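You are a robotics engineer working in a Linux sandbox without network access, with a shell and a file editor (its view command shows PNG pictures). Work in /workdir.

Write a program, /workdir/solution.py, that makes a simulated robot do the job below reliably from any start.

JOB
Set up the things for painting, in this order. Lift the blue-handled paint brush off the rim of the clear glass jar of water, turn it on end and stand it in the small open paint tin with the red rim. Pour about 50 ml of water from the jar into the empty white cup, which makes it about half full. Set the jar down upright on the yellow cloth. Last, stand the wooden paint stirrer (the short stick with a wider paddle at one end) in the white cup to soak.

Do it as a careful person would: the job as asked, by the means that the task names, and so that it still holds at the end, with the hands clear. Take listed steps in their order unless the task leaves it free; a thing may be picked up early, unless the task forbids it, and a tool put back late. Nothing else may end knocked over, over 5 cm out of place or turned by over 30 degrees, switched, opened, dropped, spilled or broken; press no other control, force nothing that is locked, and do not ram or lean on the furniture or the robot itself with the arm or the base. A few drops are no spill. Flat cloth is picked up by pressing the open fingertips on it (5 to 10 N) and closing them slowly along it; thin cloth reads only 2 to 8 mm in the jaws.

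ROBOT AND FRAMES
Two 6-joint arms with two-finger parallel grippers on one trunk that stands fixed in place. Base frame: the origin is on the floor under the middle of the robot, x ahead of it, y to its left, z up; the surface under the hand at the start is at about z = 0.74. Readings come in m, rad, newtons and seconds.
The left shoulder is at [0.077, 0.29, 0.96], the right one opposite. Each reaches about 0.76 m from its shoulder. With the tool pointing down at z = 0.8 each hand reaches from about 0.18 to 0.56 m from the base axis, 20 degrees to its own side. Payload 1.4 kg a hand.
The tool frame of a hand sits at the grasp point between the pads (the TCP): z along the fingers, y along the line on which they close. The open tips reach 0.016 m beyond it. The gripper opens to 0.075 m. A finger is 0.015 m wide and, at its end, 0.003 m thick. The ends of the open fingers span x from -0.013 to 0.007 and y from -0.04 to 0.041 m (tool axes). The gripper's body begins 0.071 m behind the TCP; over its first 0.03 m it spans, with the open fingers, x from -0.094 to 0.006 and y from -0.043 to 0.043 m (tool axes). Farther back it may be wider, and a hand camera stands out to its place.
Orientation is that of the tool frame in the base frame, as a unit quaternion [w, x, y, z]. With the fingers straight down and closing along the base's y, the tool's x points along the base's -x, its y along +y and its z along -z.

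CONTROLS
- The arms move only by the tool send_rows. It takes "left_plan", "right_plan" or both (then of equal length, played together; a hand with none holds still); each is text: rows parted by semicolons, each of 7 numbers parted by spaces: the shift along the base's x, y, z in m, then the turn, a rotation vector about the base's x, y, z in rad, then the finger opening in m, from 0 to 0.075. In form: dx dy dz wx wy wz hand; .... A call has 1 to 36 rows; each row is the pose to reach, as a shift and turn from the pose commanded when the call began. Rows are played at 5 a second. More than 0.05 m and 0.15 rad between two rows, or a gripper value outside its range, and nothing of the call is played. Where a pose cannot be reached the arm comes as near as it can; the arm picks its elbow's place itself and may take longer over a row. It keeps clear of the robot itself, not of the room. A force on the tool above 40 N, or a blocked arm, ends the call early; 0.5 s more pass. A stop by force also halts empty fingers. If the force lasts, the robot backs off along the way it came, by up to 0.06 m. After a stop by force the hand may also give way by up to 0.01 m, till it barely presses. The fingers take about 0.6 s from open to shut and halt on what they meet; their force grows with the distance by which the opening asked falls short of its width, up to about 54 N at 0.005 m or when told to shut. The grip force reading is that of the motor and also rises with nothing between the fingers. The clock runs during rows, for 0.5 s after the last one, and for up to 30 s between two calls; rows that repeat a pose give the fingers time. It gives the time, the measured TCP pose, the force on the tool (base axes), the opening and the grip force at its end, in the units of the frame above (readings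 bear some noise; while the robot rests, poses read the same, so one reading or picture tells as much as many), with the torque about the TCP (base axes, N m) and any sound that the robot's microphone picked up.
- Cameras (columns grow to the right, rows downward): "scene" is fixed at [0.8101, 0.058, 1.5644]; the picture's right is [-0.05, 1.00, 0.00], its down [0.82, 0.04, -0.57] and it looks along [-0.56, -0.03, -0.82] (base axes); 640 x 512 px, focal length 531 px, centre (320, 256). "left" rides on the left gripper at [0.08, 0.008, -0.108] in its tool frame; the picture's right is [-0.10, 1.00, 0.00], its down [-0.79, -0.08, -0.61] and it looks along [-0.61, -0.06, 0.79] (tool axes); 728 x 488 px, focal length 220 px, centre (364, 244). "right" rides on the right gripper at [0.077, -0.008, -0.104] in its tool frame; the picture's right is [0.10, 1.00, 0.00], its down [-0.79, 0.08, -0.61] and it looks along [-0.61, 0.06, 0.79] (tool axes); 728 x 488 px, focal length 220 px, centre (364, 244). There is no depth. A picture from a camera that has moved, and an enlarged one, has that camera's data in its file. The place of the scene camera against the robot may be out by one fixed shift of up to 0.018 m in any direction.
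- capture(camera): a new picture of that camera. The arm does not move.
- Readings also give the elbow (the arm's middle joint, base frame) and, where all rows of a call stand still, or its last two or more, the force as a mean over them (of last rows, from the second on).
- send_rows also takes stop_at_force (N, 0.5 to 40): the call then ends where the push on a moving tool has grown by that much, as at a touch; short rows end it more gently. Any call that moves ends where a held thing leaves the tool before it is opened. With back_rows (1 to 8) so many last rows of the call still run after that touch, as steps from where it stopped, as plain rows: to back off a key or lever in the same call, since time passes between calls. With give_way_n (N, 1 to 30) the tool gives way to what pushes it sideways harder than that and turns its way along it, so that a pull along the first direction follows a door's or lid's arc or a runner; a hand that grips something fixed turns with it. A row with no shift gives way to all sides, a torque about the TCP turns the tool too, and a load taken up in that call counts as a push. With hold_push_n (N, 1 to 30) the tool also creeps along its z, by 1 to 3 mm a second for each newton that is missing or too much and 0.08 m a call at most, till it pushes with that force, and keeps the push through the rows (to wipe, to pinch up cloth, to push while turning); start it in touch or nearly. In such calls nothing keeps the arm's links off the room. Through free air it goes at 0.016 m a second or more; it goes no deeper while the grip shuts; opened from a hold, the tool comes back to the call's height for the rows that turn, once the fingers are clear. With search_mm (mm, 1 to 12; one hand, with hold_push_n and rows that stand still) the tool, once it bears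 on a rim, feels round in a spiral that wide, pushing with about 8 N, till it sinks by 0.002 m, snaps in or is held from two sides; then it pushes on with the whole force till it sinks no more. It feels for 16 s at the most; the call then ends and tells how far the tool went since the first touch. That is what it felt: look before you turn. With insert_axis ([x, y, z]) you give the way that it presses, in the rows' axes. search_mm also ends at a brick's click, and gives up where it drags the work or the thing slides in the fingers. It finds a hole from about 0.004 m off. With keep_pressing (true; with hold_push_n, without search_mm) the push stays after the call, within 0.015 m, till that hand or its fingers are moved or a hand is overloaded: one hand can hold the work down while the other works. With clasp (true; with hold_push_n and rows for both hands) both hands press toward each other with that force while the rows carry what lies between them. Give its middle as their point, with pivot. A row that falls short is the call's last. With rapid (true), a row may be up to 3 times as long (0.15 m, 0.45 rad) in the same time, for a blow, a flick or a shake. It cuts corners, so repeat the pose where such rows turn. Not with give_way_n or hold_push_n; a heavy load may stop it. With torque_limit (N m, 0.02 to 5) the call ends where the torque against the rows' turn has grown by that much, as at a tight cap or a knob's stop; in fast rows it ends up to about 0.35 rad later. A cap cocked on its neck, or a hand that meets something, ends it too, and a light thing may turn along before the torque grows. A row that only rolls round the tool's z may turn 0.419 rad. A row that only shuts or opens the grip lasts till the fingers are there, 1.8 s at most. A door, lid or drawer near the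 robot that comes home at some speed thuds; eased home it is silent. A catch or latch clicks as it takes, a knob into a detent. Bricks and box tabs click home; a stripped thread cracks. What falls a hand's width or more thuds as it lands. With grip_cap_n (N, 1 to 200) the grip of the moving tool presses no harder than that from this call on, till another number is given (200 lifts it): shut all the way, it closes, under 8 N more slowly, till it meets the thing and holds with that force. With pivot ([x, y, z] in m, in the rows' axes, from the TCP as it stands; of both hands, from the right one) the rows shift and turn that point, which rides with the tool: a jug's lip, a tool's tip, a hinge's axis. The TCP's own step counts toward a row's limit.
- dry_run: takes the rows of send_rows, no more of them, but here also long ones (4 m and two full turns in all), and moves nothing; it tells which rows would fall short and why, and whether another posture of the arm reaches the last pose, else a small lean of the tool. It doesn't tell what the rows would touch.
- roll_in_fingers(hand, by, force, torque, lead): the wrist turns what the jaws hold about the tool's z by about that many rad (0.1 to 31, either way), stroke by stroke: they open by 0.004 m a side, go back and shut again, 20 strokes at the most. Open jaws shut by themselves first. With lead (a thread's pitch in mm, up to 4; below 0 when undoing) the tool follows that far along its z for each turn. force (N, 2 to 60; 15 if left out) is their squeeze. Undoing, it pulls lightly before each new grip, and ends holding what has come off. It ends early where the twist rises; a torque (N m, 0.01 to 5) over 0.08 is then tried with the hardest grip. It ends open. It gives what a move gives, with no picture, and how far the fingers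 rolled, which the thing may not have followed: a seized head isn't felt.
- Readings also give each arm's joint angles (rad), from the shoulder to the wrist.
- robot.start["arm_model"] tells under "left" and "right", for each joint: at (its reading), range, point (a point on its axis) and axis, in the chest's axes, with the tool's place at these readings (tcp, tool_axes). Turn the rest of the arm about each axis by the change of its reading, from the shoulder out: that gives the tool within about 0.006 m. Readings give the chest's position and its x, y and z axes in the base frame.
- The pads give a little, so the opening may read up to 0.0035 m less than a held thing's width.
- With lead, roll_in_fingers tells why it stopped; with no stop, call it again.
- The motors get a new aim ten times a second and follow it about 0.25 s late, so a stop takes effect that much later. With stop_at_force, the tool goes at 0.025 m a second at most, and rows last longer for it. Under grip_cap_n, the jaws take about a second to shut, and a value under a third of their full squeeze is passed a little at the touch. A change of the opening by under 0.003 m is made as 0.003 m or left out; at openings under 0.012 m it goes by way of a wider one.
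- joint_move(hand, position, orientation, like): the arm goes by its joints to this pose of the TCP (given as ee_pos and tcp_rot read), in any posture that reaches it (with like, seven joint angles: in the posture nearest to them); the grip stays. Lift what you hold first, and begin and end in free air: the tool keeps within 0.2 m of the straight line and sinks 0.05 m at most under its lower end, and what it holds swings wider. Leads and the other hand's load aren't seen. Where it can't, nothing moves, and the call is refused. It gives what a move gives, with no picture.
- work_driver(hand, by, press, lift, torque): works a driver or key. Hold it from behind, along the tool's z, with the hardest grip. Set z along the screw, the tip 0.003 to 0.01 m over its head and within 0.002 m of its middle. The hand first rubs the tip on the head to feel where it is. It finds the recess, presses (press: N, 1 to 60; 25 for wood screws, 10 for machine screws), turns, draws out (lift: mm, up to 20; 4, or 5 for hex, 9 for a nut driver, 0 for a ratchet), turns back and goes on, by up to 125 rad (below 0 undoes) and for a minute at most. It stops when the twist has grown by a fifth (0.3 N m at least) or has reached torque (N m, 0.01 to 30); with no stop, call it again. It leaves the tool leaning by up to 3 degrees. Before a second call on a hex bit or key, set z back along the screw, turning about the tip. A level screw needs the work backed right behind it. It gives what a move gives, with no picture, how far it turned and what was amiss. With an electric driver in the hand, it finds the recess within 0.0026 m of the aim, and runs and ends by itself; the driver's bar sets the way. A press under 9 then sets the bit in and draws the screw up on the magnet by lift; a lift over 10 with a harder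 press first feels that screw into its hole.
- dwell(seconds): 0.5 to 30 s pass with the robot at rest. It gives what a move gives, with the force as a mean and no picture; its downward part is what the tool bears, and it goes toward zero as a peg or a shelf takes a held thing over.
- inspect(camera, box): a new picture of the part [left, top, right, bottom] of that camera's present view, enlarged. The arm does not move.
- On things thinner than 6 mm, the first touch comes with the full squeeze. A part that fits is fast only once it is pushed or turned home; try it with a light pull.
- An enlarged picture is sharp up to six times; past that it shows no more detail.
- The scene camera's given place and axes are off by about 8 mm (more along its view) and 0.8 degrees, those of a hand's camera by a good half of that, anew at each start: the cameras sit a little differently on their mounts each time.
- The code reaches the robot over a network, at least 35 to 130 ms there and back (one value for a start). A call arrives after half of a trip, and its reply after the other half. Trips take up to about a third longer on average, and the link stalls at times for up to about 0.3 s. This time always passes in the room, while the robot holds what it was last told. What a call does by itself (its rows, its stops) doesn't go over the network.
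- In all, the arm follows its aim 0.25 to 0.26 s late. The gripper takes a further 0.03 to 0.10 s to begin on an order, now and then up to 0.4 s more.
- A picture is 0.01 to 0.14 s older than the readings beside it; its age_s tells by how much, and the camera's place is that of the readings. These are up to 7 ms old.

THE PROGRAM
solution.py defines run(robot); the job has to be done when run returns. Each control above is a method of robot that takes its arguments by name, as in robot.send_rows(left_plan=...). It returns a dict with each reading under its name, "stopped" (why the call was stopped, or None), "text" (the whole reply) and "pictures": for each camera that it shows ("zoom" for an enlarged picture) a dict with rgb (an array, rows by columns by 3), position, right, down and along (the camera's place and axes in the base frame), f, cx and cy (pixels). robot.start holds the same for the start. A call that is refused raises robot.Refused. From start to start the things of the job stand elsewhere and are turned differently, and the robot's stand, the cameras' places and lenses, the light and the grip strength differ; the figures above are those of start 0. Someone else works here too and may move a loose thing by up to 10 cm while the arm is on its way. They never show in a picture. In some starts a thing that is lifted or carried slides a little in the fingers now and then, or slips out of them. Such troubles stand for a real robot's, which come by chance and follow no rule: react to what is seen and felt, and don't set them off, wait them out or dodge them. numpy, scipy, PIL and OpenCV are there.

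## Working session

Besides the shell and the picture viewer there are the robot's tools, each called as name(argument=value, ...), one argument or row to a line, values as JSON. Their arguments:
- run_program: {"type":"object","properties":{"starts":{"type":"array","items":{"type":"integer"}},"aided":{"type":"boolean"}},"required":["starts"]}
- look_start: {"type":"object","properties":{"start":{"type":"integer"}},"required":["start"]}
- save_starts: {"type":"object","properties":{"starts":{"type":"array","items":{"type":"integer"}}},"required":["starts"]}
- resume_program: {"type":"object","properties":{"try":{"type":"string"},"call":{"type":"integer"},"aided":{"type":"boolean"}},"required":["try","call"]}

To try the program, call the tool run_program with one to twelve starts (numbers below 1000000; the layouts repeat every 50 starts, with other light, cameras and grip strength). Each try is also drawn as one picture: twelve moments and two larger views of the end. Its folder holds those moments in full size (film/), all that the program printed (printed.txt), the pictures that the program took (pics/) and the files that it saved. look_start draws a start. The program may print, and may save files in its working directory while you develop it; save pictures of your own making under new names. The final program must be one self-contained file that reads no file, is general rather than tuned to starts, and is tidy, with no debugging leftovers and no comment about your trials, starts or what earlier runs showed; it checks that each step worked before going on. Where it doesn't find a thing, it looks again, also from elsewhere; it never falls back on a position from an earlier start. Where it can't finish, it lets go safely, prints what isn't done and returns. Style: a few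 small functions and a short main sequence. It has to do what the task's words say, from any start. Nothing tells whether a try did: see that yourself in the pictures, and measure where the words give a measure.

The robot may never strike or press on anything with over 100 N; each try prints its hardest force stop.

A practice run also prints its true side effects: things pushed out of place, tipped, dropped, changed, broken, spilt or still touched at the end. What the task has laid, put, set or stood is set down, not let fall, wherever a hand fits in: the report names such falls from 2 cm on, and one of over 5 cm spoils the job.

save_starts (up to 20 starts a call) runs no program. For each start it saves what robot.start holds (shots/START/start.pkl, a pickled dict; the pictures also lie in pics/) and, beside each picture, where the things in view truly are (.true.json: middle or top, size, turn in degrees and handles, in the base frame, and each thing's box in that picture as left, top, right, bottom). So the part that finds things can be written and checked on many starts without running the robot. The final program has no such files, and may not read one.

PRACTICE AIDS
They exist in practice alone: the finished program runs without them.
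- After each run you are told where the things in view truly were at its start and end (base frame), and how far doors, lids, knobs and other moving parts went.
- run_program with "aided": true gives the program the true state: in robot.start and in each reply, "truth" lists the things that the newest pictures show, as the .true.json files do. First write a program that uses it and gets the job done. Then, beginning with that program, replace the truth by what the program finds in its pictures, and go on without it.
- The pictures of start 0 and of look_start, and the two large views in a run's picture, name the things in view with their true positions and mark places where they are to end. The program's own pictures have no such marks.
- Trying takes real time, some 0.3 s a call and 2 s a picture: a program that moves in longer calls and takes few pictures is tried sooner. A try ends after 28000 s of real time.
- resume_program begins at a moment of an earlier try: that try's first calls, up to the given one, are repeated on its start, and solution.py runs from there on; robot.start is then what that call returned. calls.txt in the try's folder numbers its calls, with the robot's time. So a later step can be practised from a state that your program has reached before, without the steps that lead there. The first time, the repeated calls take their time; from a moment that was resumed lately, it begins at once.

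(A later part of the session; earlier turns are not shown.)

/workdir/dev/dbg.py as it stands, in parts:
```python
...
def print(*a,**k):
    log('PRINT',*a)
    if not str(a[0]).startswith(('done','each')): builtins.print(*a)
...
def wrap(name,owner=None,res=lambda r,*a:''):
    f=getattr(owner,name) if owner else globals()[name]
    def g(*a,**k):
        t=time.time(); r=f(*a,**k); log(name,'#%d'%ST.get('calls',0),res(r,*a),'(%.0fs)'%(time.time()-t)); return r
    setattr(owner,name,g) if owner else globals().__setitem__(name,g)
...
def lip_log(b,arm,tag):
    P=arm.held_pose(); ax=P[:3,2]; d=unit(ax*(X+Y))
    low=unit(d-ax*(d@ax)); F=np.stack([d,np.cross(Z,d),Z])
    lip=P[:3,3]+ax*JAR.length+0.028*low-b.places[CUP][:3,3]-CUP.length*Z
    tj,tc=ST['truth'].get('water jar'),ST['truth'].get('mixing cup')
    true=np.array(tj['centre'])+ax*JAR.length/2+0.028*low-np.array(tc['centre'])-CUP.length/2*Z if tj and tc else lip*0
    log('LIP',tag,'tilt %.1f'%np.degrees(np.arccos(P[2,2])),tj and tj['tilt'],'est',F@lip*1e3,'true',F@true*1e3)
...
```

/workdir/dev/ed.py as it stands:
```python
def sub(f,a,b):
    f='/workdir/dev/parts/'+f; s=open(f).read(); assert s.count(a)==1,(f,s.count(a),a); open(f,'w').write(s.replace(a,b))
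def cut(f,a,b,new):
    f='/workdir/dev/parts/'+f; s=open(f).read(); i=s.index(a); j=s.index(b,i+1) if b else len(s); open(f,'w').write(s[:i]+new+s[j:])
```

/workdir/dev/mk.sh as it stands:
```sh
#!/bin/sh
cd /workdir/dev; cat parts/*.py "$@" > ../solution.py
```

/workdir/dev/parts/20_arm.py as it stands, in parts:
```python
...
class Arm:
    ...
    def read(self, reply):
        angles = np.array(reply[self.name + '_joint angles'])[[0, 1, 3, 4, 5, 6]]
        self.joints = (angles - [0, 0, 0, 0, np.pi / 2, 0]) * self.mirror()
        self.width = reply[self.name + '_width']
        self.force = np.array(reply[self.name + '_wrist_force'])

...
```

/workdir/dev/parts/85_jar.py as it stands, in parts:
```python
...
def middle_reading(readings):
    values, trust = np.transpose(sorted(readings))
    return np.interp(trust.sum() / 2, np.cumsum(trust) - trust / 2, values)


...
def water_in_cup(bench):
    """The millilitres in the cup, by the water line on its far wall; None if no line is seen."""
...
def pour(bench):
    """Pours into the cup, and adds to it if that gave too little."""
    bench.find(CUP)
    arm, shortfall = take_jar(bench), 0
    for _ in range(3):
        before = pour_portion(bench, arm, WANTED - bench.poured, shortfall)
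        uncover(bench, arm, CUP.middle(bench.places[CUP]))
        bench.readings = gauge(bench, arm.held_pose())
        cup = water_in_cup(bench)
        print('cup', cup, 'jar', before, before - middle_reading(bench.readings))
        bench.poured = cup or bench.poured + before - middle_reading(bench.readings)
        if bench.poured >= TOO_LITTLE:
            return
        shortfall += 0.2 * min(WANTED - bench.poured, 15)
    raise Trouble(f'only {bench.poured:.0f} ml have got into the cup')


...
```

```bash
cd /workdir/dev && python3 - <<'E'
from ed import *
import re
for f in ('60_bench.py','85_jar.py'):
    p='/workdir/dev/parts/'+f; s=open(p).read(); s=re.sub(r"\n *print\('each [^\n]*",'',s); open(p,'w').write(s)
sub('85_jar.py',"""        cup = water_in_cup(bench)
        print('cup', cup, 'jar', before, before - middle_reading(bench.readings))
        bench.poured = cup or bench.poured + before - middle_reading(bench.readings)
""","""        bench.poured = water_in_cup(bench) or bench.poured + before - middle_reading(bench.readings)
        print(f'the cup holds about {bench.poured:.0f} ml')
""")
E
grep -n "print(" parts/*.py; cat >> dbg.py <<'E'
wrap('gauge',None,lambda r,*_:np.array(r).ravel()*np.tile([1,100],len(r)))
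wrap('water_in_cup',None,lambda r,*_:(r,ST['n']))
wrap('stroke',None,lambda r,w,p:(round(w,1),round(p,1),np.degrees([r[0],r.max()]),len(r)))
wrap('on_cloth',Bench,lambda r,*_:r)
wrap('check_tilt',None,lambda r,b,a:lip_log(b,a,'checked'))
E
./mk.sh dbg.py; python3 fake.py 'range(0,40,3)' 2>&1 | tail -15 | cut -c1-150
```

```text
parts/85_jar.py:186:        print(f'the cup holds about {bench.poured:.0f} ml')
parts/90_main.py:38:            print(f'{reason}; trying again')
parts/90_main.py:51:            print('done:', left.pop(0)[0])
parts/90_main.py:56:        print(f'stopping: {reason}', *(f'not done: {name}' for name, _ in left), sep='\n')
0 l r0 sl21 23/25 (28) | r dn37 hd30,330,0 25/25/25 (13) | r r-0 sl0 21/22 (27) | SHIFT(6)r 22 (30) l r0 sl10 14/12 (23) 11s
3 l r0 sl21 23/23 (25) | r dn45 hd-15,315,0 25/23/21 (13) | SHIFT(4)r 19 (42) l r0 sl10 21/23 (27) | l r10 sl14 19/17 (27) 11s
6 l r0 sl21 23/25 (28) | r dn45 hd15,315,0 25/20/21 (13) | r r-0 sl0 21/22 (27) | r r20 sl20 17/7 (27) 8s
9 l r0 sl31 22/25 (28) | r dn37 hd45,105,0 25/24/16 (13) | r r0 sl10 21/22 (27) | r r-0 sl0 21/22 (27) 8s
12 l r0 sl21 23/21 (21) | r dn45 hd-15,315,0 25/23/21 (13) | r r-0 sl0 21/22 (27) | r r-0 sl0 21/22 (27) 6s
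15 l r0 sl21 23/23 (28) | l dn45 hd30,45,-30 25/10/25 (13) | r r-0 sl10 21/24 (27) | r r0 sl10 21/23 (27) 7s
18 l r0 sl21 23/25 (28) | r dn37 hd45,315,0 25/25/25 (13) | r r-0 sl0 21/22 (27) | r r-0 sl0 21/22 (27) 9s
21 l r0 sl21 23/25 (28) | r dn37 hd60,330,0 25/25/25 (13) | r r-0 sl0 21/21 (27) | r r0 sl10 21/23 (27) 6s
24 l r0 sl31 22/23 (28) | r dn37 hd45,90,0 25/25/25 (13) | SHIFT(2)r 19 (22) l r0 sl20 20/21 (23) | r r10 sl10 18/21 (24) 7s
27 l r0 sl21 23/25 (28) | l dn37 hd0,30,0 25/22/25 (13) | r r-0 sl0 21/22 (27) | r r-0 sl0 21/24 (27) 7s
30 l r0 sl21 23/22 (26) | r dn31 hd45,315,0 13/19/8 (13) | r r-0 sl10 21/21 (27) | r r0 sl0 18/8 (27) 6s
33 l r0 sl21 23/24 (28) | l dn55 hd30,45,0 25/17/25 (13) | r r-0 sl0 21/22 (27) | r r0 sl10 21/21 (27) 6s
36 l r0 sl31 22/25 (27) | r dn37 hd60,90,0 25/25/25 (13) | SHIFT(-1)r 19 (17) r r-0 sl0 19/21 (27) | r r0 sl10 19/24 (17) 9s
39 l r0 sl21 23/24 (28) | r dn45 hd75,315,0 21/20/20 (13) | r r0 sl10 21/22 (27) | r r-0 sl10 21/23 (27) 6s
```

run_program(
  starts=[110,111,112,113,114,115,116,117],
  aided=true,
)

```text
start 110: the program ran to its end; ended at 523 s after 472 calls; force stops 0; side effects: none; picture: runs/038_start110/film.png
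truly, at the start (base frame, m): paint brush middle [0.406, 0.021, 0.83], turned -90.0 degrees; paint pot middle [0.339, 0.247, 0.763], turned -145.0 degrees; water jar middle [0.405, 0.02, 0.782], turned -90.0 degrees; mixing cup middle [0.421, -0.17, 0.77], turned -34.0 degrees; yellow duster middle [0.623, 0.056, 0.74], its own corners [[0.523, 0.16, 0.741], [0.517, -0.038, 0.741], [0.716, -0.044, 0.742], [0.722, 0.153, 0.741]], 100% lying open; paint stirrer middle [0.362, -0.264, 0.744], turned 152.0 degrees; model skip middle [0.53, -0.095, 0.763], turned 0.0 degrees; spare wheel middle [0.52, -0.345, 0.751], turned -90.0 degrees; stray screw middle [0.48, 0.255, 0.742], turned -35.0 degrees; model timber middle [0.585, -0.238, 0.747], turned -85.0 degrees; model timber middle [0.6, -0.26, 0.747], turned -86.0 degrees; model timber middle [0.61, -0.175, 0.747], turned -104.0 degrees; green battery middle [0.53, -0.45, 0.75], turned -86.0 degrees
truly, at the end (base frame, m): paint brush middle [0.348, 0.264, 0.823], turned 61.0 degrees; paint pot middle [0.34, 0.248, 0.763], turned -145.0 degrees; water jar middle [0.617, 0.054, 0.783], turned -154.0 degrees; mixing cup middle [0.422, -0.171, 0.77], turned -34.0 degrees; yellow duster middle [0.623, 0.056, 0.74], its own corners [[0.523, 0.16, 0.741], [0.517, -0.038, 0.741], [0.716, -0.044, 0.742], [0.722, 0.153, 0.741]], 100% lying open; paint stirrer middle [0.429, -0.187, 0.797], turned 118.0 degrees; near cab door middle [0.225, -0.645, 0.899], turned to 0.0 degrees (shut 0.0, open 80.0); far cab door middle [0.399, -0.645, 0.899], turned to 0.0 degrees (shut 0.0, open 80.0); stray screw middle [0.491, -0.281, 0.742], turned 20.0 degrees; stray screw middle [0.48, 0.255, 0.742], turned -35.0 degrees; spare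 wheel middle [0.52, -0.345, 0.751], turned -90.0 degrees; green battery middle [0.53, -0.45, 0.75], turned -86.0 degrees; spare floor panel middle [0.545, 0.35, 0.744], turned -90.0 degrees; model truck middle [0.312, -0.857, 0.885], turned -90.0 degrees
truly, parts that move: near cab door turns from 0 (shut) to 80 (open) degrees: 0 at the start, 0 to 0 on the way, 0 at the end; far cab door turns from 0 (shut) to 80 (open) degrees: 0 at the start, 0 to 0 on the way, 0 at the end
the jar has slipped out of the fingers; trying again
the jar has slipped out of the fingers; trying again
the cup holds about 49 ml
the stirrer has not stayed in the cup; trying again
the stirrer had to be laid where it is easier to take; trying again

start 111: the program ran to its end; ended at 354 s after 291 calls; force stops 0; side effects: none; picture: runs/038_start111/film.png
truly, at the start (base frame, m): paint brush middle [0.406, 0.071, 0.83], turned -90.0 degrees; paint pot middle [0.407, 0.327, 0.763], turned 25.0 degrees; water jar middle [0.405, 0.07, 0.782], turned -90.0 degrees; mixing cup middle [0.415, -0.065, 0.77], turned 13.0 degrees; yellow duster middle [0.623, 0.106, 0.74], its own corners [[0.523, 0.21, 0.741], [0.517, 0.012, 0.741], [0.716, 0.006, 0.742], [0.722, 0.203, 0.741]], 100% lying open; paint stirrer middle [0.392, -0.164, 0.744], turned -31.0 degrees; model skip middle [0.53, -0.045, 0.763], turned 0.0 degrees; stray screw middle [0.491, -0.231, 0.742], turned 20.0 degrees; spare wheel middle [0.52, -0.295, 0.751], turned -90.0 degrees; model timber middle [0.585, -0.188, 0.747], turned -85.0 degrees; spare floor panel middle [0.545, 0.4, 0.744], turned -90.0 degrees; model timber middle [0.61, -0.125, 0.747], turned -104.0 degrees
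truly, at the end (base frame, m): paint brush middle [0.41, 0.345, 0.823], turned -87.0 degrees; paint pot middle [0.408, 0.33, 0.763], turned 25.0 degrees; water jar middle [0.598, 0.077, 0.783], turned -114.0 degrees; mixing cup middle [0.415, -0.065, 0.77], turned 13.0 degrees; yellow duster middle [0.623, 0.106, 0.74], its own corners [[0.523, 0.21, 0.741], [0.517, 0.012, 0.741], [0.716, 0.006, 0.742], [0.722, 0.203, 0.741]], 100% lying open; paint stirrer middle [0.407, -0.05, 0.797], turned -65.0 degrees; near cab door middle [0.225, -0.595, 0.899], turned to 0.0 degrees (shut 0.0, open 80.0); far cab door middle [0.399, -0.595, 0.899], turned to 0.0 degrees (shut 0.0, open 80.0); model truck middle [0.312, -0.807, 0.885], turned -90.0 degrees; stray screw middle [0.491, -0.231, 0.742], turned 20.0 degrees; spare wheel middle [0.52, -0.295, 0.751], turned -90.0 degrees; green battery middle [0.53, -0.4, 0.75], turned -86.0 degrees; spare floor panel middle [0.545, 0.4, 0.744], turned -90.0 degrees
truly, parts that move: far cab door turns from 0 (shut) to 80 (open) degrees: 0 at the start, 0 to 0 on the way, 0 at the end; near cab door turns from 0 (shut) to 80 (open) degrees: 0 at the start, 0 to 0 on the way, 0 at the end; drill switch turns from 0 (shut) to 24 (open) degrees: -0 at the start, -0 to -0 on the way, -0 at the end; truck front wheels turns from 0 (shut) to 360 (open) degrees: -0 at the start, -0 to -0 on the way, -0 at the end
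the cup holds about 51 ml

start 112: the program ran to its end; ended at 388 s after 321 calls; force stops 0; side effects: none; picture: runs/038_start112/film.png
truly, at the start (base frame, m): paint brush middle [0.406, 0.071, 0.83], turned -90.0 degrees; paint pot middle [0.425, 0.235, 0.763], turned -31.0 degrees; water jar middle [0.405, 0.07, 0.782], turned -90.0 degrees; mixing cup middle [0.402, -0.034, 0.77], turned 47.0 degrees; yellow duster middle [0.623, 0.106, 0.74], its own corners [[0.523, 0.21, 0.741], [0.517, 0.012, 0.741], [0.716, 0.006, 0.742], [0.722, 0.203, 0.741]], 100% lying open; paint stirrer middle [0.314, -0.228, 0.744], turned -80.0 degrees; stray screw middle [0.482, -0.107, 0.742], turned -106.0 degrees; model skip middle [0.53, -0.045, 0.763], turned 0.0 degrees; stray screw middle [0.491, -0.231, 0.742], turned 20.0 degrees; spare wheel middle [0.52, -0.295, 0.751], turned -90.0 degrees; model timber middle [0.585, -0.188, 0.747], turned -85.0 degrees; spare floor panel middle [0.545, 0.4, 0.744], turned -90.0 degrees; model timber middle [0.61, -0.125, 0.747], turned -104.0 degrees; model timber middle [0.6, -0.21, 0.747], turned -86.0 degrees
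truly, at the end (base frame, m): paint brush middle [0.43, 0.252, 0.823], turned 74.0 degrees; paint pot middle [0.425, 0.236, 0.763], turned -31.0 degrees; water jar middle [0.591, 0.078, 0.783], turned -135.0 degrees; mixing cup middle [0.403, -0.033, 0.77], turned 48.0 degrees; yellow duster middle [0.623, 0.106, 0.74], its own corners [[0.523, 0.21, 0.741], [0.517, 0.012, 0.741], [0.716, 0.006, 0.742], [0.722, 0.203, 0.741]], 100% lying open; paint stirrer middle [0.398, -0.017, 0.798], turned -70.0 degrees; near cab door middle [0.225, -0.595, 0.899], turned to 0.0 degrees (shut 0.0, open 80.0); far cab door middle [0.399, -0.595, 0.899], turned to 0.0 degrees (shut 0.0, open 80.0); model truck middle [0.312, -0.807, 0.885], turned -90.0 degrees; stray screw middle [0.491, -0.231, 0.742], turned 20.0 degrees; spare wheel middle [0.52, -0.295, 0.751], turned -90.0 degrees; green battery middle [0.53, -0.4, 0.75], turned -86.0 degrees; spare floor panel middle [0.545, 0.4, 0.744], turned -90.0 degrees
truly, parts that move: far cab door turns from 0 (shut) to 80 (open) degrees: 0 at the start, 0 to 0 on the way, 0 at the end; near cab door turns from 0 (shut) to 80 (open) degrees: 0 at the start, 0 to 0 on the way, 0 at the end
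the cup holds about 53 ml
something is in the way to the stirrer; trying again

start 113: the program ran to its end; ended at 353 s after 301 calls; force stops 0; side effects: none; picture: runs/038_start113/film.png
truly, at the start (base frame, m): paint brush middle [0.456, 0.071, 0.83], turned -90.0 degrees; paint pot middle [0.312, 0.174, 0.763], turned -23.0 degrees; water jar middle [0.455, 0.07, 0.782], turned -90.0 degrees; mixing cup middle [0.444, -0.033, 0.77], turned -170.0 degrees; yellow duster middle [0.673, 0.106, 0.74], its own corners [[0.573, 0.21, 0.741], [0.567, 0.012, 0.741], [0.766, 0.006, 0.742], [0.772, 0.203, 0.741]], 100% lying open; paint stirrer middle [0.384, -0.249, 0.744], turned 148.0 degrees; model skip middle [0.58, -0.045, 0.763], turned 0.0 degrees; stray screw middle [0.541, -0.231, 0.742], turned 20.0 degrees
truly, at the end (base frame, m): paint brush middle [0.313, 0.158, 0.823], turned 102.0 degrees; paint pot middle [0.312, 0.173, 0.763], turned -23.0 degrees; water jar middle [0.629, 0.075, 0.783], turned -74.0 degrees; mixing cup middle [0.444, -0.033, 0.77], turned -169.0 degrees; yellow duster middle [0.673, 0.106, 0.74], its own corners [[0.573, 0.21, 0.741], [0.567, 0.012, 0.741], [0.766, 0.006, 0.742], [0.772, 0.203, 0.741]], 100% lying open; paint stirrer middle [0.445, -0.015, 0.797], turned -89.0 degrees; near cab door middle [0.275, -0.595, 0.899], turned to 0.0 degrees (shut 0.0, open 80.0); far cab door middle [0.449, -0.595, 0.899], turned to 0.0 degrees (shut 0.0, open 80.0); model truck middle [0.362, -0.807, 0.885], turned -90.0 degrees; truck front wheels middle [0.362, -0.615, 0.783], turned to -0.0 degrees (shut 0.0, open 360.0); stray screw middle [0.541, -0.231, 0.742], turned 20.0 degrees
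truly, parts that move: far cab door turns from 0 (shut) to 80 (open) degrees: 0 at the start, 0 to 0 on the way, 0 at the end; truck front wheels turns from 0 (shut) to 360 (open) degrees: -0 at the start, -0 to -0 on the way, -0 at the end; near cab door turns from 0 (shut) to 80 (open) degrees: 0 at the start, 0 to 0 on the way, 0 at the end
the cup holds about 56 ml

start 114: the program ran to its end; ended at 364 s after 327 calls; force stops 0; side effects: none; picture: runs/038_start114/film.png
truly, at the start (base frame, m): paint brush middle [0.456, 0.021, 0.83], turned -90.0 degrees; paint pot middle [0.316, 0.191, 0.763], turned 79.0 degrees; water jar middle [0.455, 0.02, 0.782], turned -90.0 degrees; mixing cup middle [0.471, -0.161, 0.77], turned -21.0 degrees; yellow duster middle [0.673, 0.056, 0.74], its own corners [[0.573, 0.16, 0.741], [0.567, -0.038, 0.741], [0.766, -0.044, 0.742], [0.772, 0.153, 0.741]], 100% lying open; paint stirrer middle [0.438, -0.31, 0.744], turned 86.0 degrees; stray screw middle [0.514, 0.443, 0.742], turned -111.0 degrees; model skip middle [0.58, -0.095, 0.763], turned 0.0 degrees; loading ramp middle [0.57, 0.577, 0.746], turned -90.0 degrees; spare wheel middle [0.57, -0.345, 0.751], turned -90.0 degrees; spare floor panel middle [0.595, 0.35, 0.744], turned -90.0 degrees; model timber middle [0.635, -0.238, 0.747], turned -85.0 degrees; model timber middle [0.66, -0.175, 0.747], turned -104.0 degrees
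truly, at the end (base frame, m): paint brush middle [0.325, 0.207, 0.823], turned -119.0 degrees; paint pot middle [0.317, 0.192, 0.763], turned 79.0 degrees; water jar middle [0.649, 0.034, 0.783], turned -120.0 degrees; mixing cup middle [0.473, -0.161, 0.77], turned -22.0 degrees; yellow duster middle [0.673, 0.056, 0.74], its own corners [[0.573, 0.16, 0.741], [0.567, -0.038, 0.741], [0.766, -0.044, 0.742], [0.772, 0.153, 0.741]], 100% lying open; paint stirrer middle [0.488, -0.169, 0.798], turned 146.0 degrees; near cab door middle [0.275, -0.645, 0.899], turned to 0.0 degrees (shut 0.0, open 80.0); far cab door middle [0.449, -0.645, 0.899], turned to 0.0 degrees (shut 0.0, open 80.0); stray screw middle [0.541, -0.281, 0.742], turned 20.0 degrees; stray screw middle [0.514, 0.443, 0.742], turned -111.0 degrees
truly, parts that move: near cab door turns from 0 (shut) to 80 (open) degrees: 0 at the start, 0 to 0 on the way, 0 at the end; far cab door turns from 0 (shut) to 80 (open) degrees: 0 at the start, 0 to 0 on the way, 0 at the end; truck front wheels turns from 0 (shut) to 360 (open) degrees: -0 at the start, -0 to -0 on the way, -0 at the end
the cup holds about 52 ml
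the stirrer is not where it was; trying again

start 115: the program ran to its end; ended at 363 s after 310 calls; force stops 0; side effects: none; picture: runs/038_start115/film.png
truly, at the start (base frame, m): paint brush middle [0.456, 0.121, 0.83], turned -90.0 degrees; paint pot middle [0.414, 0.218, 0.763], turned 76.0 degrees; water jar middle [0.455, 0.12, 0.782], turned -90.0 degrees; mixing cup middle [0.474, -0.023, 0.77], turned -137.0 degrees; yellow duster middle [0.673, 0.156, 0.74], its own corners [[0.573, 0.26, 0.741], [0.567, 0.062, 0.741], [0.766, 0.056, 0.742], [0.772, 0.253, 0.741]], 100% lying open; paint stirrer middle [0.34, -0.116, 0.744], turned -119.0 degrees; stray screw middle [0.53, 0.355, 0.742], turned -35.0 degrees; model skip middle [0.58, 0.005, 0.763], turned 0.0 degrees; spare wheel middle [0.57, -0.245, 0.751], turned -90.0 degrees; spare floor panel middle [0.595, 0.45, 0.744], turned -90.0 degrees
truly, at the end (base frame, m): paint brush middle [0.397, 0.203, 0.823], turned -119.0 degrees; paint pot middle [0.405, 0.215, 0.763], turned 77.0 degrees; water jar middle [0.66, 0.125, 0.783], turned -165.0 degrees; mixing cup middle [0.475, -0.023, 0.77], turned -137.0 degrees; yellow duster middle [0.673, 0.156, 0.74], its own corners [[0.573, 0.26, 0.741], [0.567, 0.062, 0.741], [0.766, 0.056, 0.742], [0.772, 0.253, 0.741]], 100% lying open; paint stirrer middle [0.489, -0.032, 0.797], turned 145.0 degrees; near cab door middle [0.275, -0.545, 0.899], turned to 0.0 degrees (shut 0.0, open 80.0); far cab door middle [0.449, -0.545, 0.899], turned to 0.0 degrees (shut 0.0, open 80.0); model truck middle [0.362, -0.757, 0.885], turned -90.0 degrees; truck front wheels middle [0.362, -0.565, 0.783], turned to -0.0 degrees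 (shut 0.0, open 360.0); stray screw middle [0.53, 0.355, 0.742], turned -35.0 degrees
truly, parts that move: near cab door turns from 0 (shut) to 80 (open) degrees: 0 at the start, 0 to 0 on the way, 0 at the end; far cab door turns from 0 (shut) to 80 (open) degrees: 0 at the start, 0 to 0 on the way, 0 at the end; truck front wheels turns from 0 (shut) to 360 (open) degrees: -0 at the start, -0 to -0 on the way, -0 at the end
the cup holds about 53 ml

start 116: the program ran to its end; ended at 406 s after 345 calls; force stops 0; side effects: none; picture: runs/038_start116/film.png
truly, at the start (base frame, m): paint brush middle [0.406, 0.121, 0.83], turned -90.0 degrees; paint pot middle [0.371, 0.197, 0.763], turned 94.0 degrees; water jar middle [0.405, 0.12, 0.782], turned -90.0 degrees; mixing cup middle [0.424, 0.011, 0.77], turned 96.0 degrees; yellow duster middle [0.623, 0.156, 0.74], its own corners [[0.523, 0.26, 0.741], [0.517, 0.062, 0.741], [0.716, 0.056, 0.742], [0.722, 0.253, 0.741]], 100% lying open; paint stirrer middle [0.344, -0.084, 0.744], turned 68.0 degrees; stray screw middle [0.48, 0.355, 0.742], turned -35.0 degrees; model skip middle [0.53, 0.005, 0.763], turned 0.0 degrees; spare floor panel middle [0.545, 0.45, 0.744], turned -90.0 degrees; spare wheel middle [0.52, -0.245, 0.751], turned -90.0 degrees; model timber middle [0.585, -0.138, 0.747], turned -85.0 degrees; model timber middle [0.61, -0.075, 0.747], turned -104.0 degrees; model timber middle [0.6, -0.16, 0.747], turned -86.0 degrees
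truly, at the end (base frame, m): paint brush middle [0.402, 0.172, 0.808], turned 136.0 degrees; paint pot middle [0.371, 0.199, 0.763], turned 96.0 degrees; water jar middle [0.603, 0.141, 0.783], turned 151.0 degrees; mixing cup middle [0.424, 0.011, 0.77], turned 96.0 degrees; yellow duster middle [0.623, 0.156, 0.74], its own corners [[0.523, 0.26, 0.741], [0.517, 0.062, 0.741], [0.716, 0.056, 0.742], [0.722, 0.253, 0.741]], 100% lying open; paint stirrer middle [0.439, 0.003, 0.797], turned 153.0 degrees; near cab door middle [0.225, -0.545, 0.899], turned to 0.0 degrees (shut 0.0, open 80.0); far cab door middle [0.399, -0.545, 0.899], turned to 0.0 degrees (shut 0.0, open 80.0); model truck middle [0.312, -0.757, 0.885], turned -90.0 degrees; truck front wheels middle [0.312, -0.565, 0.783], turned to -0.0 degrees (shut 0.0, open 360.0); stray screw middle [0.48, 0.355, 0.742], turned -35.0 degrees; spare wheel middle [0.52, -0.245, 0.751], turned -90.0 degrees; green battery middle [0.53, -0.35, 0.75], turned -86.0 degrees
truly, parts that move: near cab door turns from 0 (shut) to 80 (open) degrees: 0 at the start, 0 to 0 on the way, 0 at the end; far cab door turns from 0 (shut) to 80 (open) degrees: 0 at the start, 0 to 0 on the way, 0 at the end; truck front wheels turns from 0 (shut) to 360 (open) degrees: -0 at the start, -0 to -0 on the way, -0 at the end
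the cup holds about 53 ml
the fingers missed the stirrer; trying again

start 117: the program ran to its end; ended at 358 s after 307 calls; force stops 0; side effects: none; picture: runs/038_start117/film.png
truly, at the start (base frame, m): paint brush middle [0.456, 0.021, 0.83], turned -90.0 degrees; paint pot middle [0.412, 0.117, 0.763], turned 168.0 degrees; water jar middle [0.455, 0.02, 0.782], turned -90.0 degrees; mixing cup middle [0.475, -0.171, 0.77], turned -66.0 degrees; yellow duster middle [0.673, 0.056, 0.74], its own corners [[0.573, 0.16, 0.741], [0.567, -0.038, 0.741], [0.766, -0.044, 0.742], [0.772, 0.153, 0.741]], 100% lying open; paint stirrer middle [0.373, -0.289, 0.744], turned -68.0 degrees; model skip middle [0.58, -0.095, 0.763], turned 0.0 degrees; loading ramp middle [0.57, 0.577, 0.746], turned -90.0 degrees; spare floor panel middle [0.595, 0.35, 0.744], turned -90.0 degrees; spare wheel middle [0.57, -0.345, 0.751], turned -90.0 degrees; model timber middle [0.635, -0.238, 0.747], turned -85.0 degrees; model timber middle [0.66, -0.175, 0.747], turned -104.0 degrees
truly, at the end (base frame, m): paint brush middle [0.41, 0.153, 0.805], turned -84.0 degrees; paint pot middle [0.414, 0.119, 0.763], turned 167.0 degrees; water jar middle [0.646, 0.036, 0.783], turned -120.0 degrees; mixing cup middle [0.476, -0.171, 0.77], turned -66.0 degrees; yellow duster middle [0.673, 0.056, 0.74], its own corners [[0.573, 0.16, 0.741], [0.567, -0.038, 0.741], [0.766, -0.044, 0.742], [0.772, 0.153, 0.741]], 100% lying open; paint stirrer middle [0.49, -0.182, 0.797], turned 139.0 degrees; near cab door middle [0.275, -0.645, 0.899], turned to 0.0 degrees (shut 0.0, open 80.0); far cab door middle [0.449, -0.645, 0.899], turned to 0.0 degrees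 (shut 0.0, open 80.0); stray screw middle [0.541, -0.281, 0.742], turned 20.0 degrees
truly, parts that move: near cab door turns from 0 (shut) to 80 (open) degrees: 0 at the start, 0 to 0 on the way, 0 at the end; far cab door turns from 0 (shut) to 80 (open) degrees: 0 at the start, 0 to 0 on the way, 0 at the end
the cup holds about 55 ml
```

```bash
cd /workdir/dev && f() { sed 's/np\.[A-Za-z_]*//; s/\(\.[0-9][0-9][0-9][0-9]\)[0-9]*/\1/g' | cut -c1-165; }; awk '/done: stand the brush/{f=1} f' ../runs/038_start110/log.txt | grep -vE "fit cup|gauge|LIP|on_cloth|CHECK" | awk '/fit /{b=$0;next} {if(b)print b; b=""; print}' | f | head -90
```

```text
202 PRINT done: stand the brush in the tin
202 fit jar v109 0.69/3.0 (s62/10 l82/10 r86/10) d [-0.3 0.3 0. ] 0 tilt 0 err [-5.3 -5.9 0.5] 0 0.74
202 best_jar_grasp #161 ('right', ([43.5, 32.4, 130.2, -39.5, -3.6, -5.3]), 'down 37') (2s)
212 travel #162 ('right', ([42.8, 12.8, 145. , -34.8, -4.3, -5.6])) (9s)
212 fit jar v118 0.78/3.0 (s73/10 l81/10 r83/10) d [1.7 0.8 0. ] 0 tilt 0 err [-3.6 -5. 0.5] 0 0.74
215 reach #166 ((0.0017), 'right', ([-1.3, -0.1, -1.2]), 'w75.0', ([-1. , -2.1, 1.7])) (3s)
215 fit jar v121 0.71/2.8 (s70/10 l80/8 r71/10) d [-1. -0.5 0. ] 0 tilt 0 err [-4.5 -5.5 0.5] 0 0.74
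219 reach #171 ((0.0007), 'right', ([-0.1, -0.7, 0.1]), 'w75.0', ([-1. , -1.7, 2.3])) (5s)
221 grip #172 w63.4 (4s)
223 pick_up #173 None (35s)
226 STOPPED stopped in row 6 (right hand): the held thing left the tool; the commanded pose is now the measured one
226 SHORT right from [43. 25.7 129.5 -27.8 -4. -5.3] mid [43.9 9.7 126.5 -8.6 7.1 3.7] want [45.3 7.8 127.8 -1.3 29.7 25.2] got [42.9 14.3 123.9 -14.7 -4. -5.3] cloc
226 PRINT the jar has slipped out of the fingers; trying again
226 fit jar v139 0.26/1.0 (s26/10) d [16.4 7.2 0. ] 0 tilt 0 err [-228.1 176.7 0.5] 0 0.74
226 best_jar_grasp #196 ('right', ([42.5, 31.1, 133.1, -41. , -4.4, -5.9]), 'down 37') (2s)
239 travel #197 ('right', ([41.3, 12.1, 147.2, -35.6, -5.4, -6.5])) (6s)
239 fit jar v146 0.78/3.0 (s73/10 l82/10 r81/10) d [-0.3 -0.4 0. ] 0 tilt 0 err [-3.9 -5.9 0.5] 0 0.74
241 reach #201 ((0.0009), 'right', ([0.7, 0.6, 0. ]), 'w74.8', ([-1.7, -1.3, 1.8])) (2s)
241 fit jar v149 0.72/2.8 (s69/10 l83/8 r72/10) d [0. -0.2 0. ] 0 tilt 0 err [-3.9 -6.1 0.5] 0 0.74
244 reach #205 ((0.0009), 'right', ([0.2, 0.9, 0.1]), 'w74.8', ([-0.8, -2.5, 2.9])) (4s)
246 grip #206 w62.6 (3s)
248 pick_up #207 None (33s)
251 STOPPED stopped in row 4 (right hand): the held thing left the tool; the commanded pose is now the measured one
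251 SHORT right from [42.1 23.7 132.9 -29.6 -4.3 -6. ] mid [43.2 7.5 129.3 -9.6 6.9 3. ] want [44.9 6.5 129.5 -1.9 29.8 24.7] got [41.9 15.4 128.8 -20.7 -4.4 -6. ] c
251 PRINT the jar has slipped out of the fingers; trying again
251 fit jar v167 0.25/1.0 (s25/10) d [3.1 1.8 0. ] 0 tilt 0 err [-215.4 191.3 0.5] 0 0.74
251 best_jar_grasp #230 ('right', ([37.1, 29.5, 135.6, -39.5, -20.6, -18.7]), 'down 37') (2s)
265 travel #231 ('right', ([31.4, 9.4, 148. , -31.5, -25.2, -22.8])) (9s)
265 fit jar v174 0.77/3.0 (s67/10 l80/10 r87/10) d [-1. 0.8 0. ] 0 tilt 0 err [-4.9 -5.4 0.5] 0 0.74
270 reach #237 ((0.0020), 'right', ([1.5, 0.9, 0.9]), 'w75.0', ([-1. , -1.5, 2.4])) (11s)
270 fit jar v177 0.72/2.9 (s69/10 l81/9 r73/10) d [-0.6 -0.6 0. ] 0 tilt 0 err [-5.5 -6. 0.5] 0 0.74
274 reach #242 ((0.0013), 'right', ([0. , 0.8, 1.1]), 'w75.0', ([-0.1, -0.8, 1.6])) (8s)
275 grip #243 w63.8 (5s)
277 pick_up #244 None (49s)
289 travel #248 ('right', ([42.3, 22.7, 111.9, 38. , 52.8, 80.9])) (24s)
291 fit jar v185 0.63/1.9 (s62/5 l62/4 r63/9) d [1.4 -1.7 -4.7] 2 tilt 1 err [-5.7 -5.3 1.2] 1 0.806
291 stroke #258 ((134.0), 50, ([48.6, 71. ]), 25) (0s)
300 fit jar v191 0.75/2.3 (s87/5 l55/9 r74/8) d [0.4 -0.5 -1. ] 1 tilt 47 err [-5.8 -5.5 1.1] 48 0.775
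300 check_tilt #265 None (12s)
322 water_in_cup #279 ((49.1820), 206) (7s)
322 PRINT the cup holds about 49 ml
322 persist #279 None (482s)
322 PRINT done: pour 50 ml of water into the cup
331 travel #283 ('right', ([39.3, 64.6, 53.6, 12.4, 28.5, 20.8])) (20s)
331 fit jar v209 0.72/2.1 (s70/6 l78/6 r73/9) d [ 2.8 0.7 -14.6] 4 tilt 5 err [-3.4 -7.2 1.2] 5 0.749
338 reach #292 ((0.0012), 'right', ([0.1, 1.1, -0.4]), 'w62.2', ([-0.9, -1.7, -3.8])) (12s)
340 touch_down #294 (True, ([613.8, 47.1, 747.3]), ([-2.7, -2.8, -1.4])) (4s)
341 grip #295 w70.2 (4s)
342 grip #296 w75.0 (3s)
350 fit jar v215 0.69/3.0 (s64/10 l78/10 r81/10) d [-1.4 -2.4 0. ] 0 tilt 1 err [-4.3 -8.9 -0.5] 0 0.74
350 persist #304 None (89s)
350 PRINT done: set the jar on the cloth
350 fit stirrer v224 0.68/2.9 (s69/10 l63/9 r68/10) d [-0.7 -1.3 0. ] 1 tilt 90 err [-7.3 -6.3 0. ] 0 0.74
350 best_stick_grasp #310 ((0.021), 'right', ([ 1. , 31.1, 119.7, 17.3, 3.2, 24.2])) (0s)
357 travel #311 ('right', ([ 1.9, 18.1, 117.1, 32.9, 2.9, 25.3])) (7s)
357 fit stirrer v227 0.67/2.9 (s70/10 l59/9 r66/10) d [0.7 1. 0. ] 0 tilt 90 err [-6.4 -5.1 0. ] 0 0.74
359 reach #315 ((0.0010), 'right', ([0.4, -0.9, 0.1]), 'w33.8', ([-0.2, -1.1, 3.5])) (6s)
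359 fit stirrer v230 0.69/3.0 (s70/10 l61/10 r69/10) d [0.1 -1. 0. ] 1 tilt 90 err [-5.4 -5.1 0. ] 0 0.74
362 reach #319 ((0.0015), 'right', ([1.6, 0. , -0.3]), 'w33.8', ([-1. , 1. , 2.3])) (4s)
364 grip #320 w20.1 (2s)
366 touch_down #322 (True, ([394. , -290. , 757.8]), ([-0.7, 0. , 3.5])) (3s)
369 grip #324 w6.5 (3s)
370 pick_up #325 None (43s)
376 travel #326 ('right', ([40.1, 13.3, 144.3, -55. , 67.1, 10.7])) (12s)
376 fit stirrer v233 0.22/2.3 (s4/9 l42/6 r38/8) d [39.4 -24. 6.6] 21 tilt 6 err [-13.1 -0.9 9.5] 114 0.83
380 reach #332 ((0.0019), 'right', ([0.8, 0. , 1.8]), 'w6.6', ([-1.5, 0.1, 2.4])) (3s)
380 fit stirrer v238 0.21/2.4 (s13/10 l21/8 r32/7) d [-22.5 11.6 -4.2] 15 tilt 30 err [-43. 17.6 -9. ] 114 0.819
384 reach #339 ((0.0012), 'right', ([1. , -0.2, 0.6]), 'w6.6', ([-2.9, -0.3, 2.6])) (5s)
393 touch_down #345 (True, ([412.7, -170.9, 748.5]), ([-1.9, -2. , 2.4])) (9s)
395 grip #346 w14.6 (3s)
396 grip #347 w33.7 (3s)
403 fit stirrer v246 0.17/3.0 (s14/10 l30/10 r17/10) d [5.3 3.1 -4.4] 6 tilt 32 err [-63.7 18.8 47.1] 164 0.738
403 PRINT the stirrer has not stayed in the cup; trying again
403 fit stirrer v270 0.21/3.0 (s17/10 l26/10 r27/10) d [1.6 -0.9 -2.2] 5 tilt 83 err [11.7 154.6 24.2] 164 0.738
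403 best_stick_grasp #379 None (0s)
426 travel #380 ('right', ([19. , 52.7, 60.7, 70.8, 13.7, 78.2])) (11s)
426 fit stirrer v273 0.64/3.0 (s60/10 l61/10 r68/10) d [-1.2 -1.2 0. ] 1 tilt 90 err [-6. -7.4 0. ] 164 0.738
429 reach #384 ((0.0019), 'right', ([0.9, -1.4, 1.1]), 'w33.7', ([1.1, 1.4, 0.3])) (4s)
429 fit stirrer v276 0.62/2.9 (s59/9 l59/10 r65/10) d [-0.3 -1.4 0. ] 1 tilt 90 err [-5.8 -6.7 0. ] 164 0.738
432 reach #388 ((0.0019), 'right', ([-0.1, 1.1, -1.6]), 'w33.7', ([0.2, 1. , 2.6])) (4s)
434 grip #389 w19.7 (2s)
436 touch_down #391 (True, ([477.8, -188.3, 759.9]), ([-2.5, -0.5, 3.2])) (3s)
439 grip #393 w6.5 (4s)
440 pick_up #394 None (44s)
450 travel #396 ('right', ([11.4, 23.8, 118.3, 22.2, 11.1, 8.4])) (18s)
450 fit stirrer v279 0.79/2.0 (s77/8 l60/7 r88/5) d [-2.3 -1.1 -0.9] 2 tilt 88 err [-6.8 -4.4 0.8] 170 0.781
454 reach #401 ((0.0016), 'right', ([0.4, -0.1, 1.6]), 'w6.5', ([-0.4, -0.2, 1.4])) (8s)
459 touch_down #406 (True, ([456.6, -269.7, 743.8]), ([-1.2, 0.3, 6.1])) (10s)
460 grip #407 w14.5 (2s)
462 grip #408 w34.2 (2s)
```

```bash
cd /workdir/dev && f() { sed 's/np\.[A-Za-z_]*//; s/\(\.[0-9][0-9][0-9][0-9]\)[0-9]*/\1/g' | cut -c1-165; }; for r in 112 116; do echo == $r; awk '/done: set the jar/{f=1} /holding stirrer/{f=0} f' ../runs/038_start$r/log.txt | grep -vE "fit cup|gauge|LIP|on_cloth|CHECK" | awk '/fit /{if(!b)b=$0;next} {if(b)print b; b=""; print}' | f | head -24; done
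```

```text
== 112
304 PRINT done: set the jar on the cloth
304 fit stirrer v175 0.87/2.0 (s84/10 r95/10) d [-0. -0.3 0. ] 0 tilt 90 err [-5. 0.7 0. ] 0 0.74
304 best_stick_grasp #244 ((0.021), 'right', ([32. , 24. , 133.8, 21. , -1.3, -65.6])) (0s)
314 travel #245 ('right', ([32.1, 10.9, 127.5, 40.3, -1.2, -65.4])) (7s)
314 fit stirrer v177 0.81/2.0 (s79/10 r83/10) d [1.9 0.7 0. ] 0 tilt 90 err [-3.1 1.3 0. ] 0 0.74
318 reach #250 ((0.0029), 'right', ([2.2, -0.2, 2. ]), 'w34.0', ([-0.4, 0.5, 0.2])) (5s)
318 fit stirrer v179 0.81/1.8 (s79/10 r84/9) d [-0.2 -0.4 0. ] 0 tilt 90 err [-3.1 0.9 0. ] 0 0.74
323 reach #255 ((0.0083), 'right', ([7.4, 3.6, 1.5]), 'w34.0', ([-0.3, 1. , 0.6])) (7s)
324 grip #256 w34.0 (2s)
326 PRINT something is in the way to the stirrer; trying again
326 fit stirrer v184 0.82/2.0 (s80/10 r85/10) d [0.1 0.5 0. ] 0 tilt 90 err [-3.2 1.4 0. ] 0 0.74
326 best_stick_grasp #262 ((0.021), 'right', ([39.1, 29.3, 127.6, 26.9, 7.3, -58.3])) (0s)
330 travel #263 ('right', ([41.5, 18.2, 120.1, 45.8, 7.3, -56. ])) (4s)
330 fit stirrer v186 0.77/2.0 (s79/10 r76/10) d [-1.2 -0.9 0. ] 0 tilt 90 err [-4.4 0.5 0. ] 0 0.74
333 reach #266 ((0.0012), 'right', ([0.1, -0.1, 1.3]), 'w34.0', ([-0.5, 1.1, 2. ])) (2s)
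333 fit stirrer v188 0.80/2.0 (s78/10 r83/10) d [1. 0.3 0. ] 0 tilt 90 err [-3.4 0.9 0. ] 0 0.74
337 reach #271 ((0.0022), 'right', ([1.6, 0.8, 1.3]), 'w34.0', ([0.8, 2.7, -1.7])) (6s)
339 grip #272 w20.0 (2s)
342 touch_down #275 (True, ([301. , -184. , 756.3]), ([-2.2, -2. , 6.3])) (5s)
345 grip #277 w6.8 (3s)
== 116
302 PRINT done: set the jar on the cloth
302 fit stirrer v173 0.87/2.7 (s94/7 l85/10 r70/10) d [2.9 -2.1 0. ] 1 tilt 90 err [-1.2 -4.7 0. ] 14 0.738
302 best_stick_grasp #246 ((0.021), 'right', ([33.2, 29.7, 122.6, 21.4, -4.3, -31.8])) (0s)
312 travel #247 ('right', ([31.6, 15.6, 120.6, 37.4, -5. , -33.2])) (9s)
312 fit stirrer v176 0.91/2.7 (s94/7 l89/10 r89/10) d [2.2 3.8 0. ] 0 tilt 90 err [0.8 -0.8 0. ] 14 0.738
315 reach #251 ((0.0017), 'right', ([-0.8, 0.9, -1.2]), 'w34.3', ([0. , -0.3, 1.6])) (3s)
315 fit stirrer v179 0.90/2.7 (s93/7 l86/10 r89/10) d [0.4 0. 0. ] 0 tilt 90 err [1.1 -0.7 0. ] 14 0.738
318 reach #255 ((0.0010), 'right', ([0.9, -0.5, -0.3]), 'w34.3', ([-0.2, -0.1, 1.6])) (4s)
320 grip #256 w20.2 (2s)
322 touch_down #258 (True, ([325.4, -133.3, 756.8]), ([-2. , -2. , 4.4])) (4s)
325 grip #260 w0.0 (3s)
327 grip #261 w34.0 (2s)
329 PRINT the fingers missed the stirrer; trying again
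329 fit stirrer v185 0.03/2.7 (s9/7 l0/10 r0/10) d [-4. 8.8 0. ] 0 tilt 90 err [65. -40.9 0. ] 15 0.738
329 best_stick_grasp #282 ((0.021), 'right', ([48.8, 26.9, 127.7, 17.7, -1.2, -11.6])) (0s)
343 travel #283 ('right', ([48.2, 11.6, 125.9, 34.3, -1.2, -12.4])) (7s)
343 fit stirrer v202 0.86/2.8 (s81/10 l96/8 r89/10) d [0.8 1. 0. ] 0 tilt 90 err [1.1 0.4 0. ] 15 0.738
345 reach #287 ((0.0009), 'right', ([0.2, 0.8, 0.5]), 'w34.0', ([0.1, 0.3, 2. ])) (3s)
345 fit stirrer v205 0.84/2.8 (s81/10 l95/8 r86/10) d [-0.2 0.3 -0. ] 0 tilt 90 err [1. 0.6 -0. ] 15 0.738
351 reach #293 ((0.0010), 'right', ([-1. , -0.4, 0.3]), 'w34.0', ([0.9, 0.1, -0.2])) (7s)
352 grip #294 w20.1 (2s)
356 touch_down #297 (True, ([256.2, -79.6, 757. ]), ([0.4, 0.2, 6.7])) (5s)
358 grip #299 w6.6 (3s)
```

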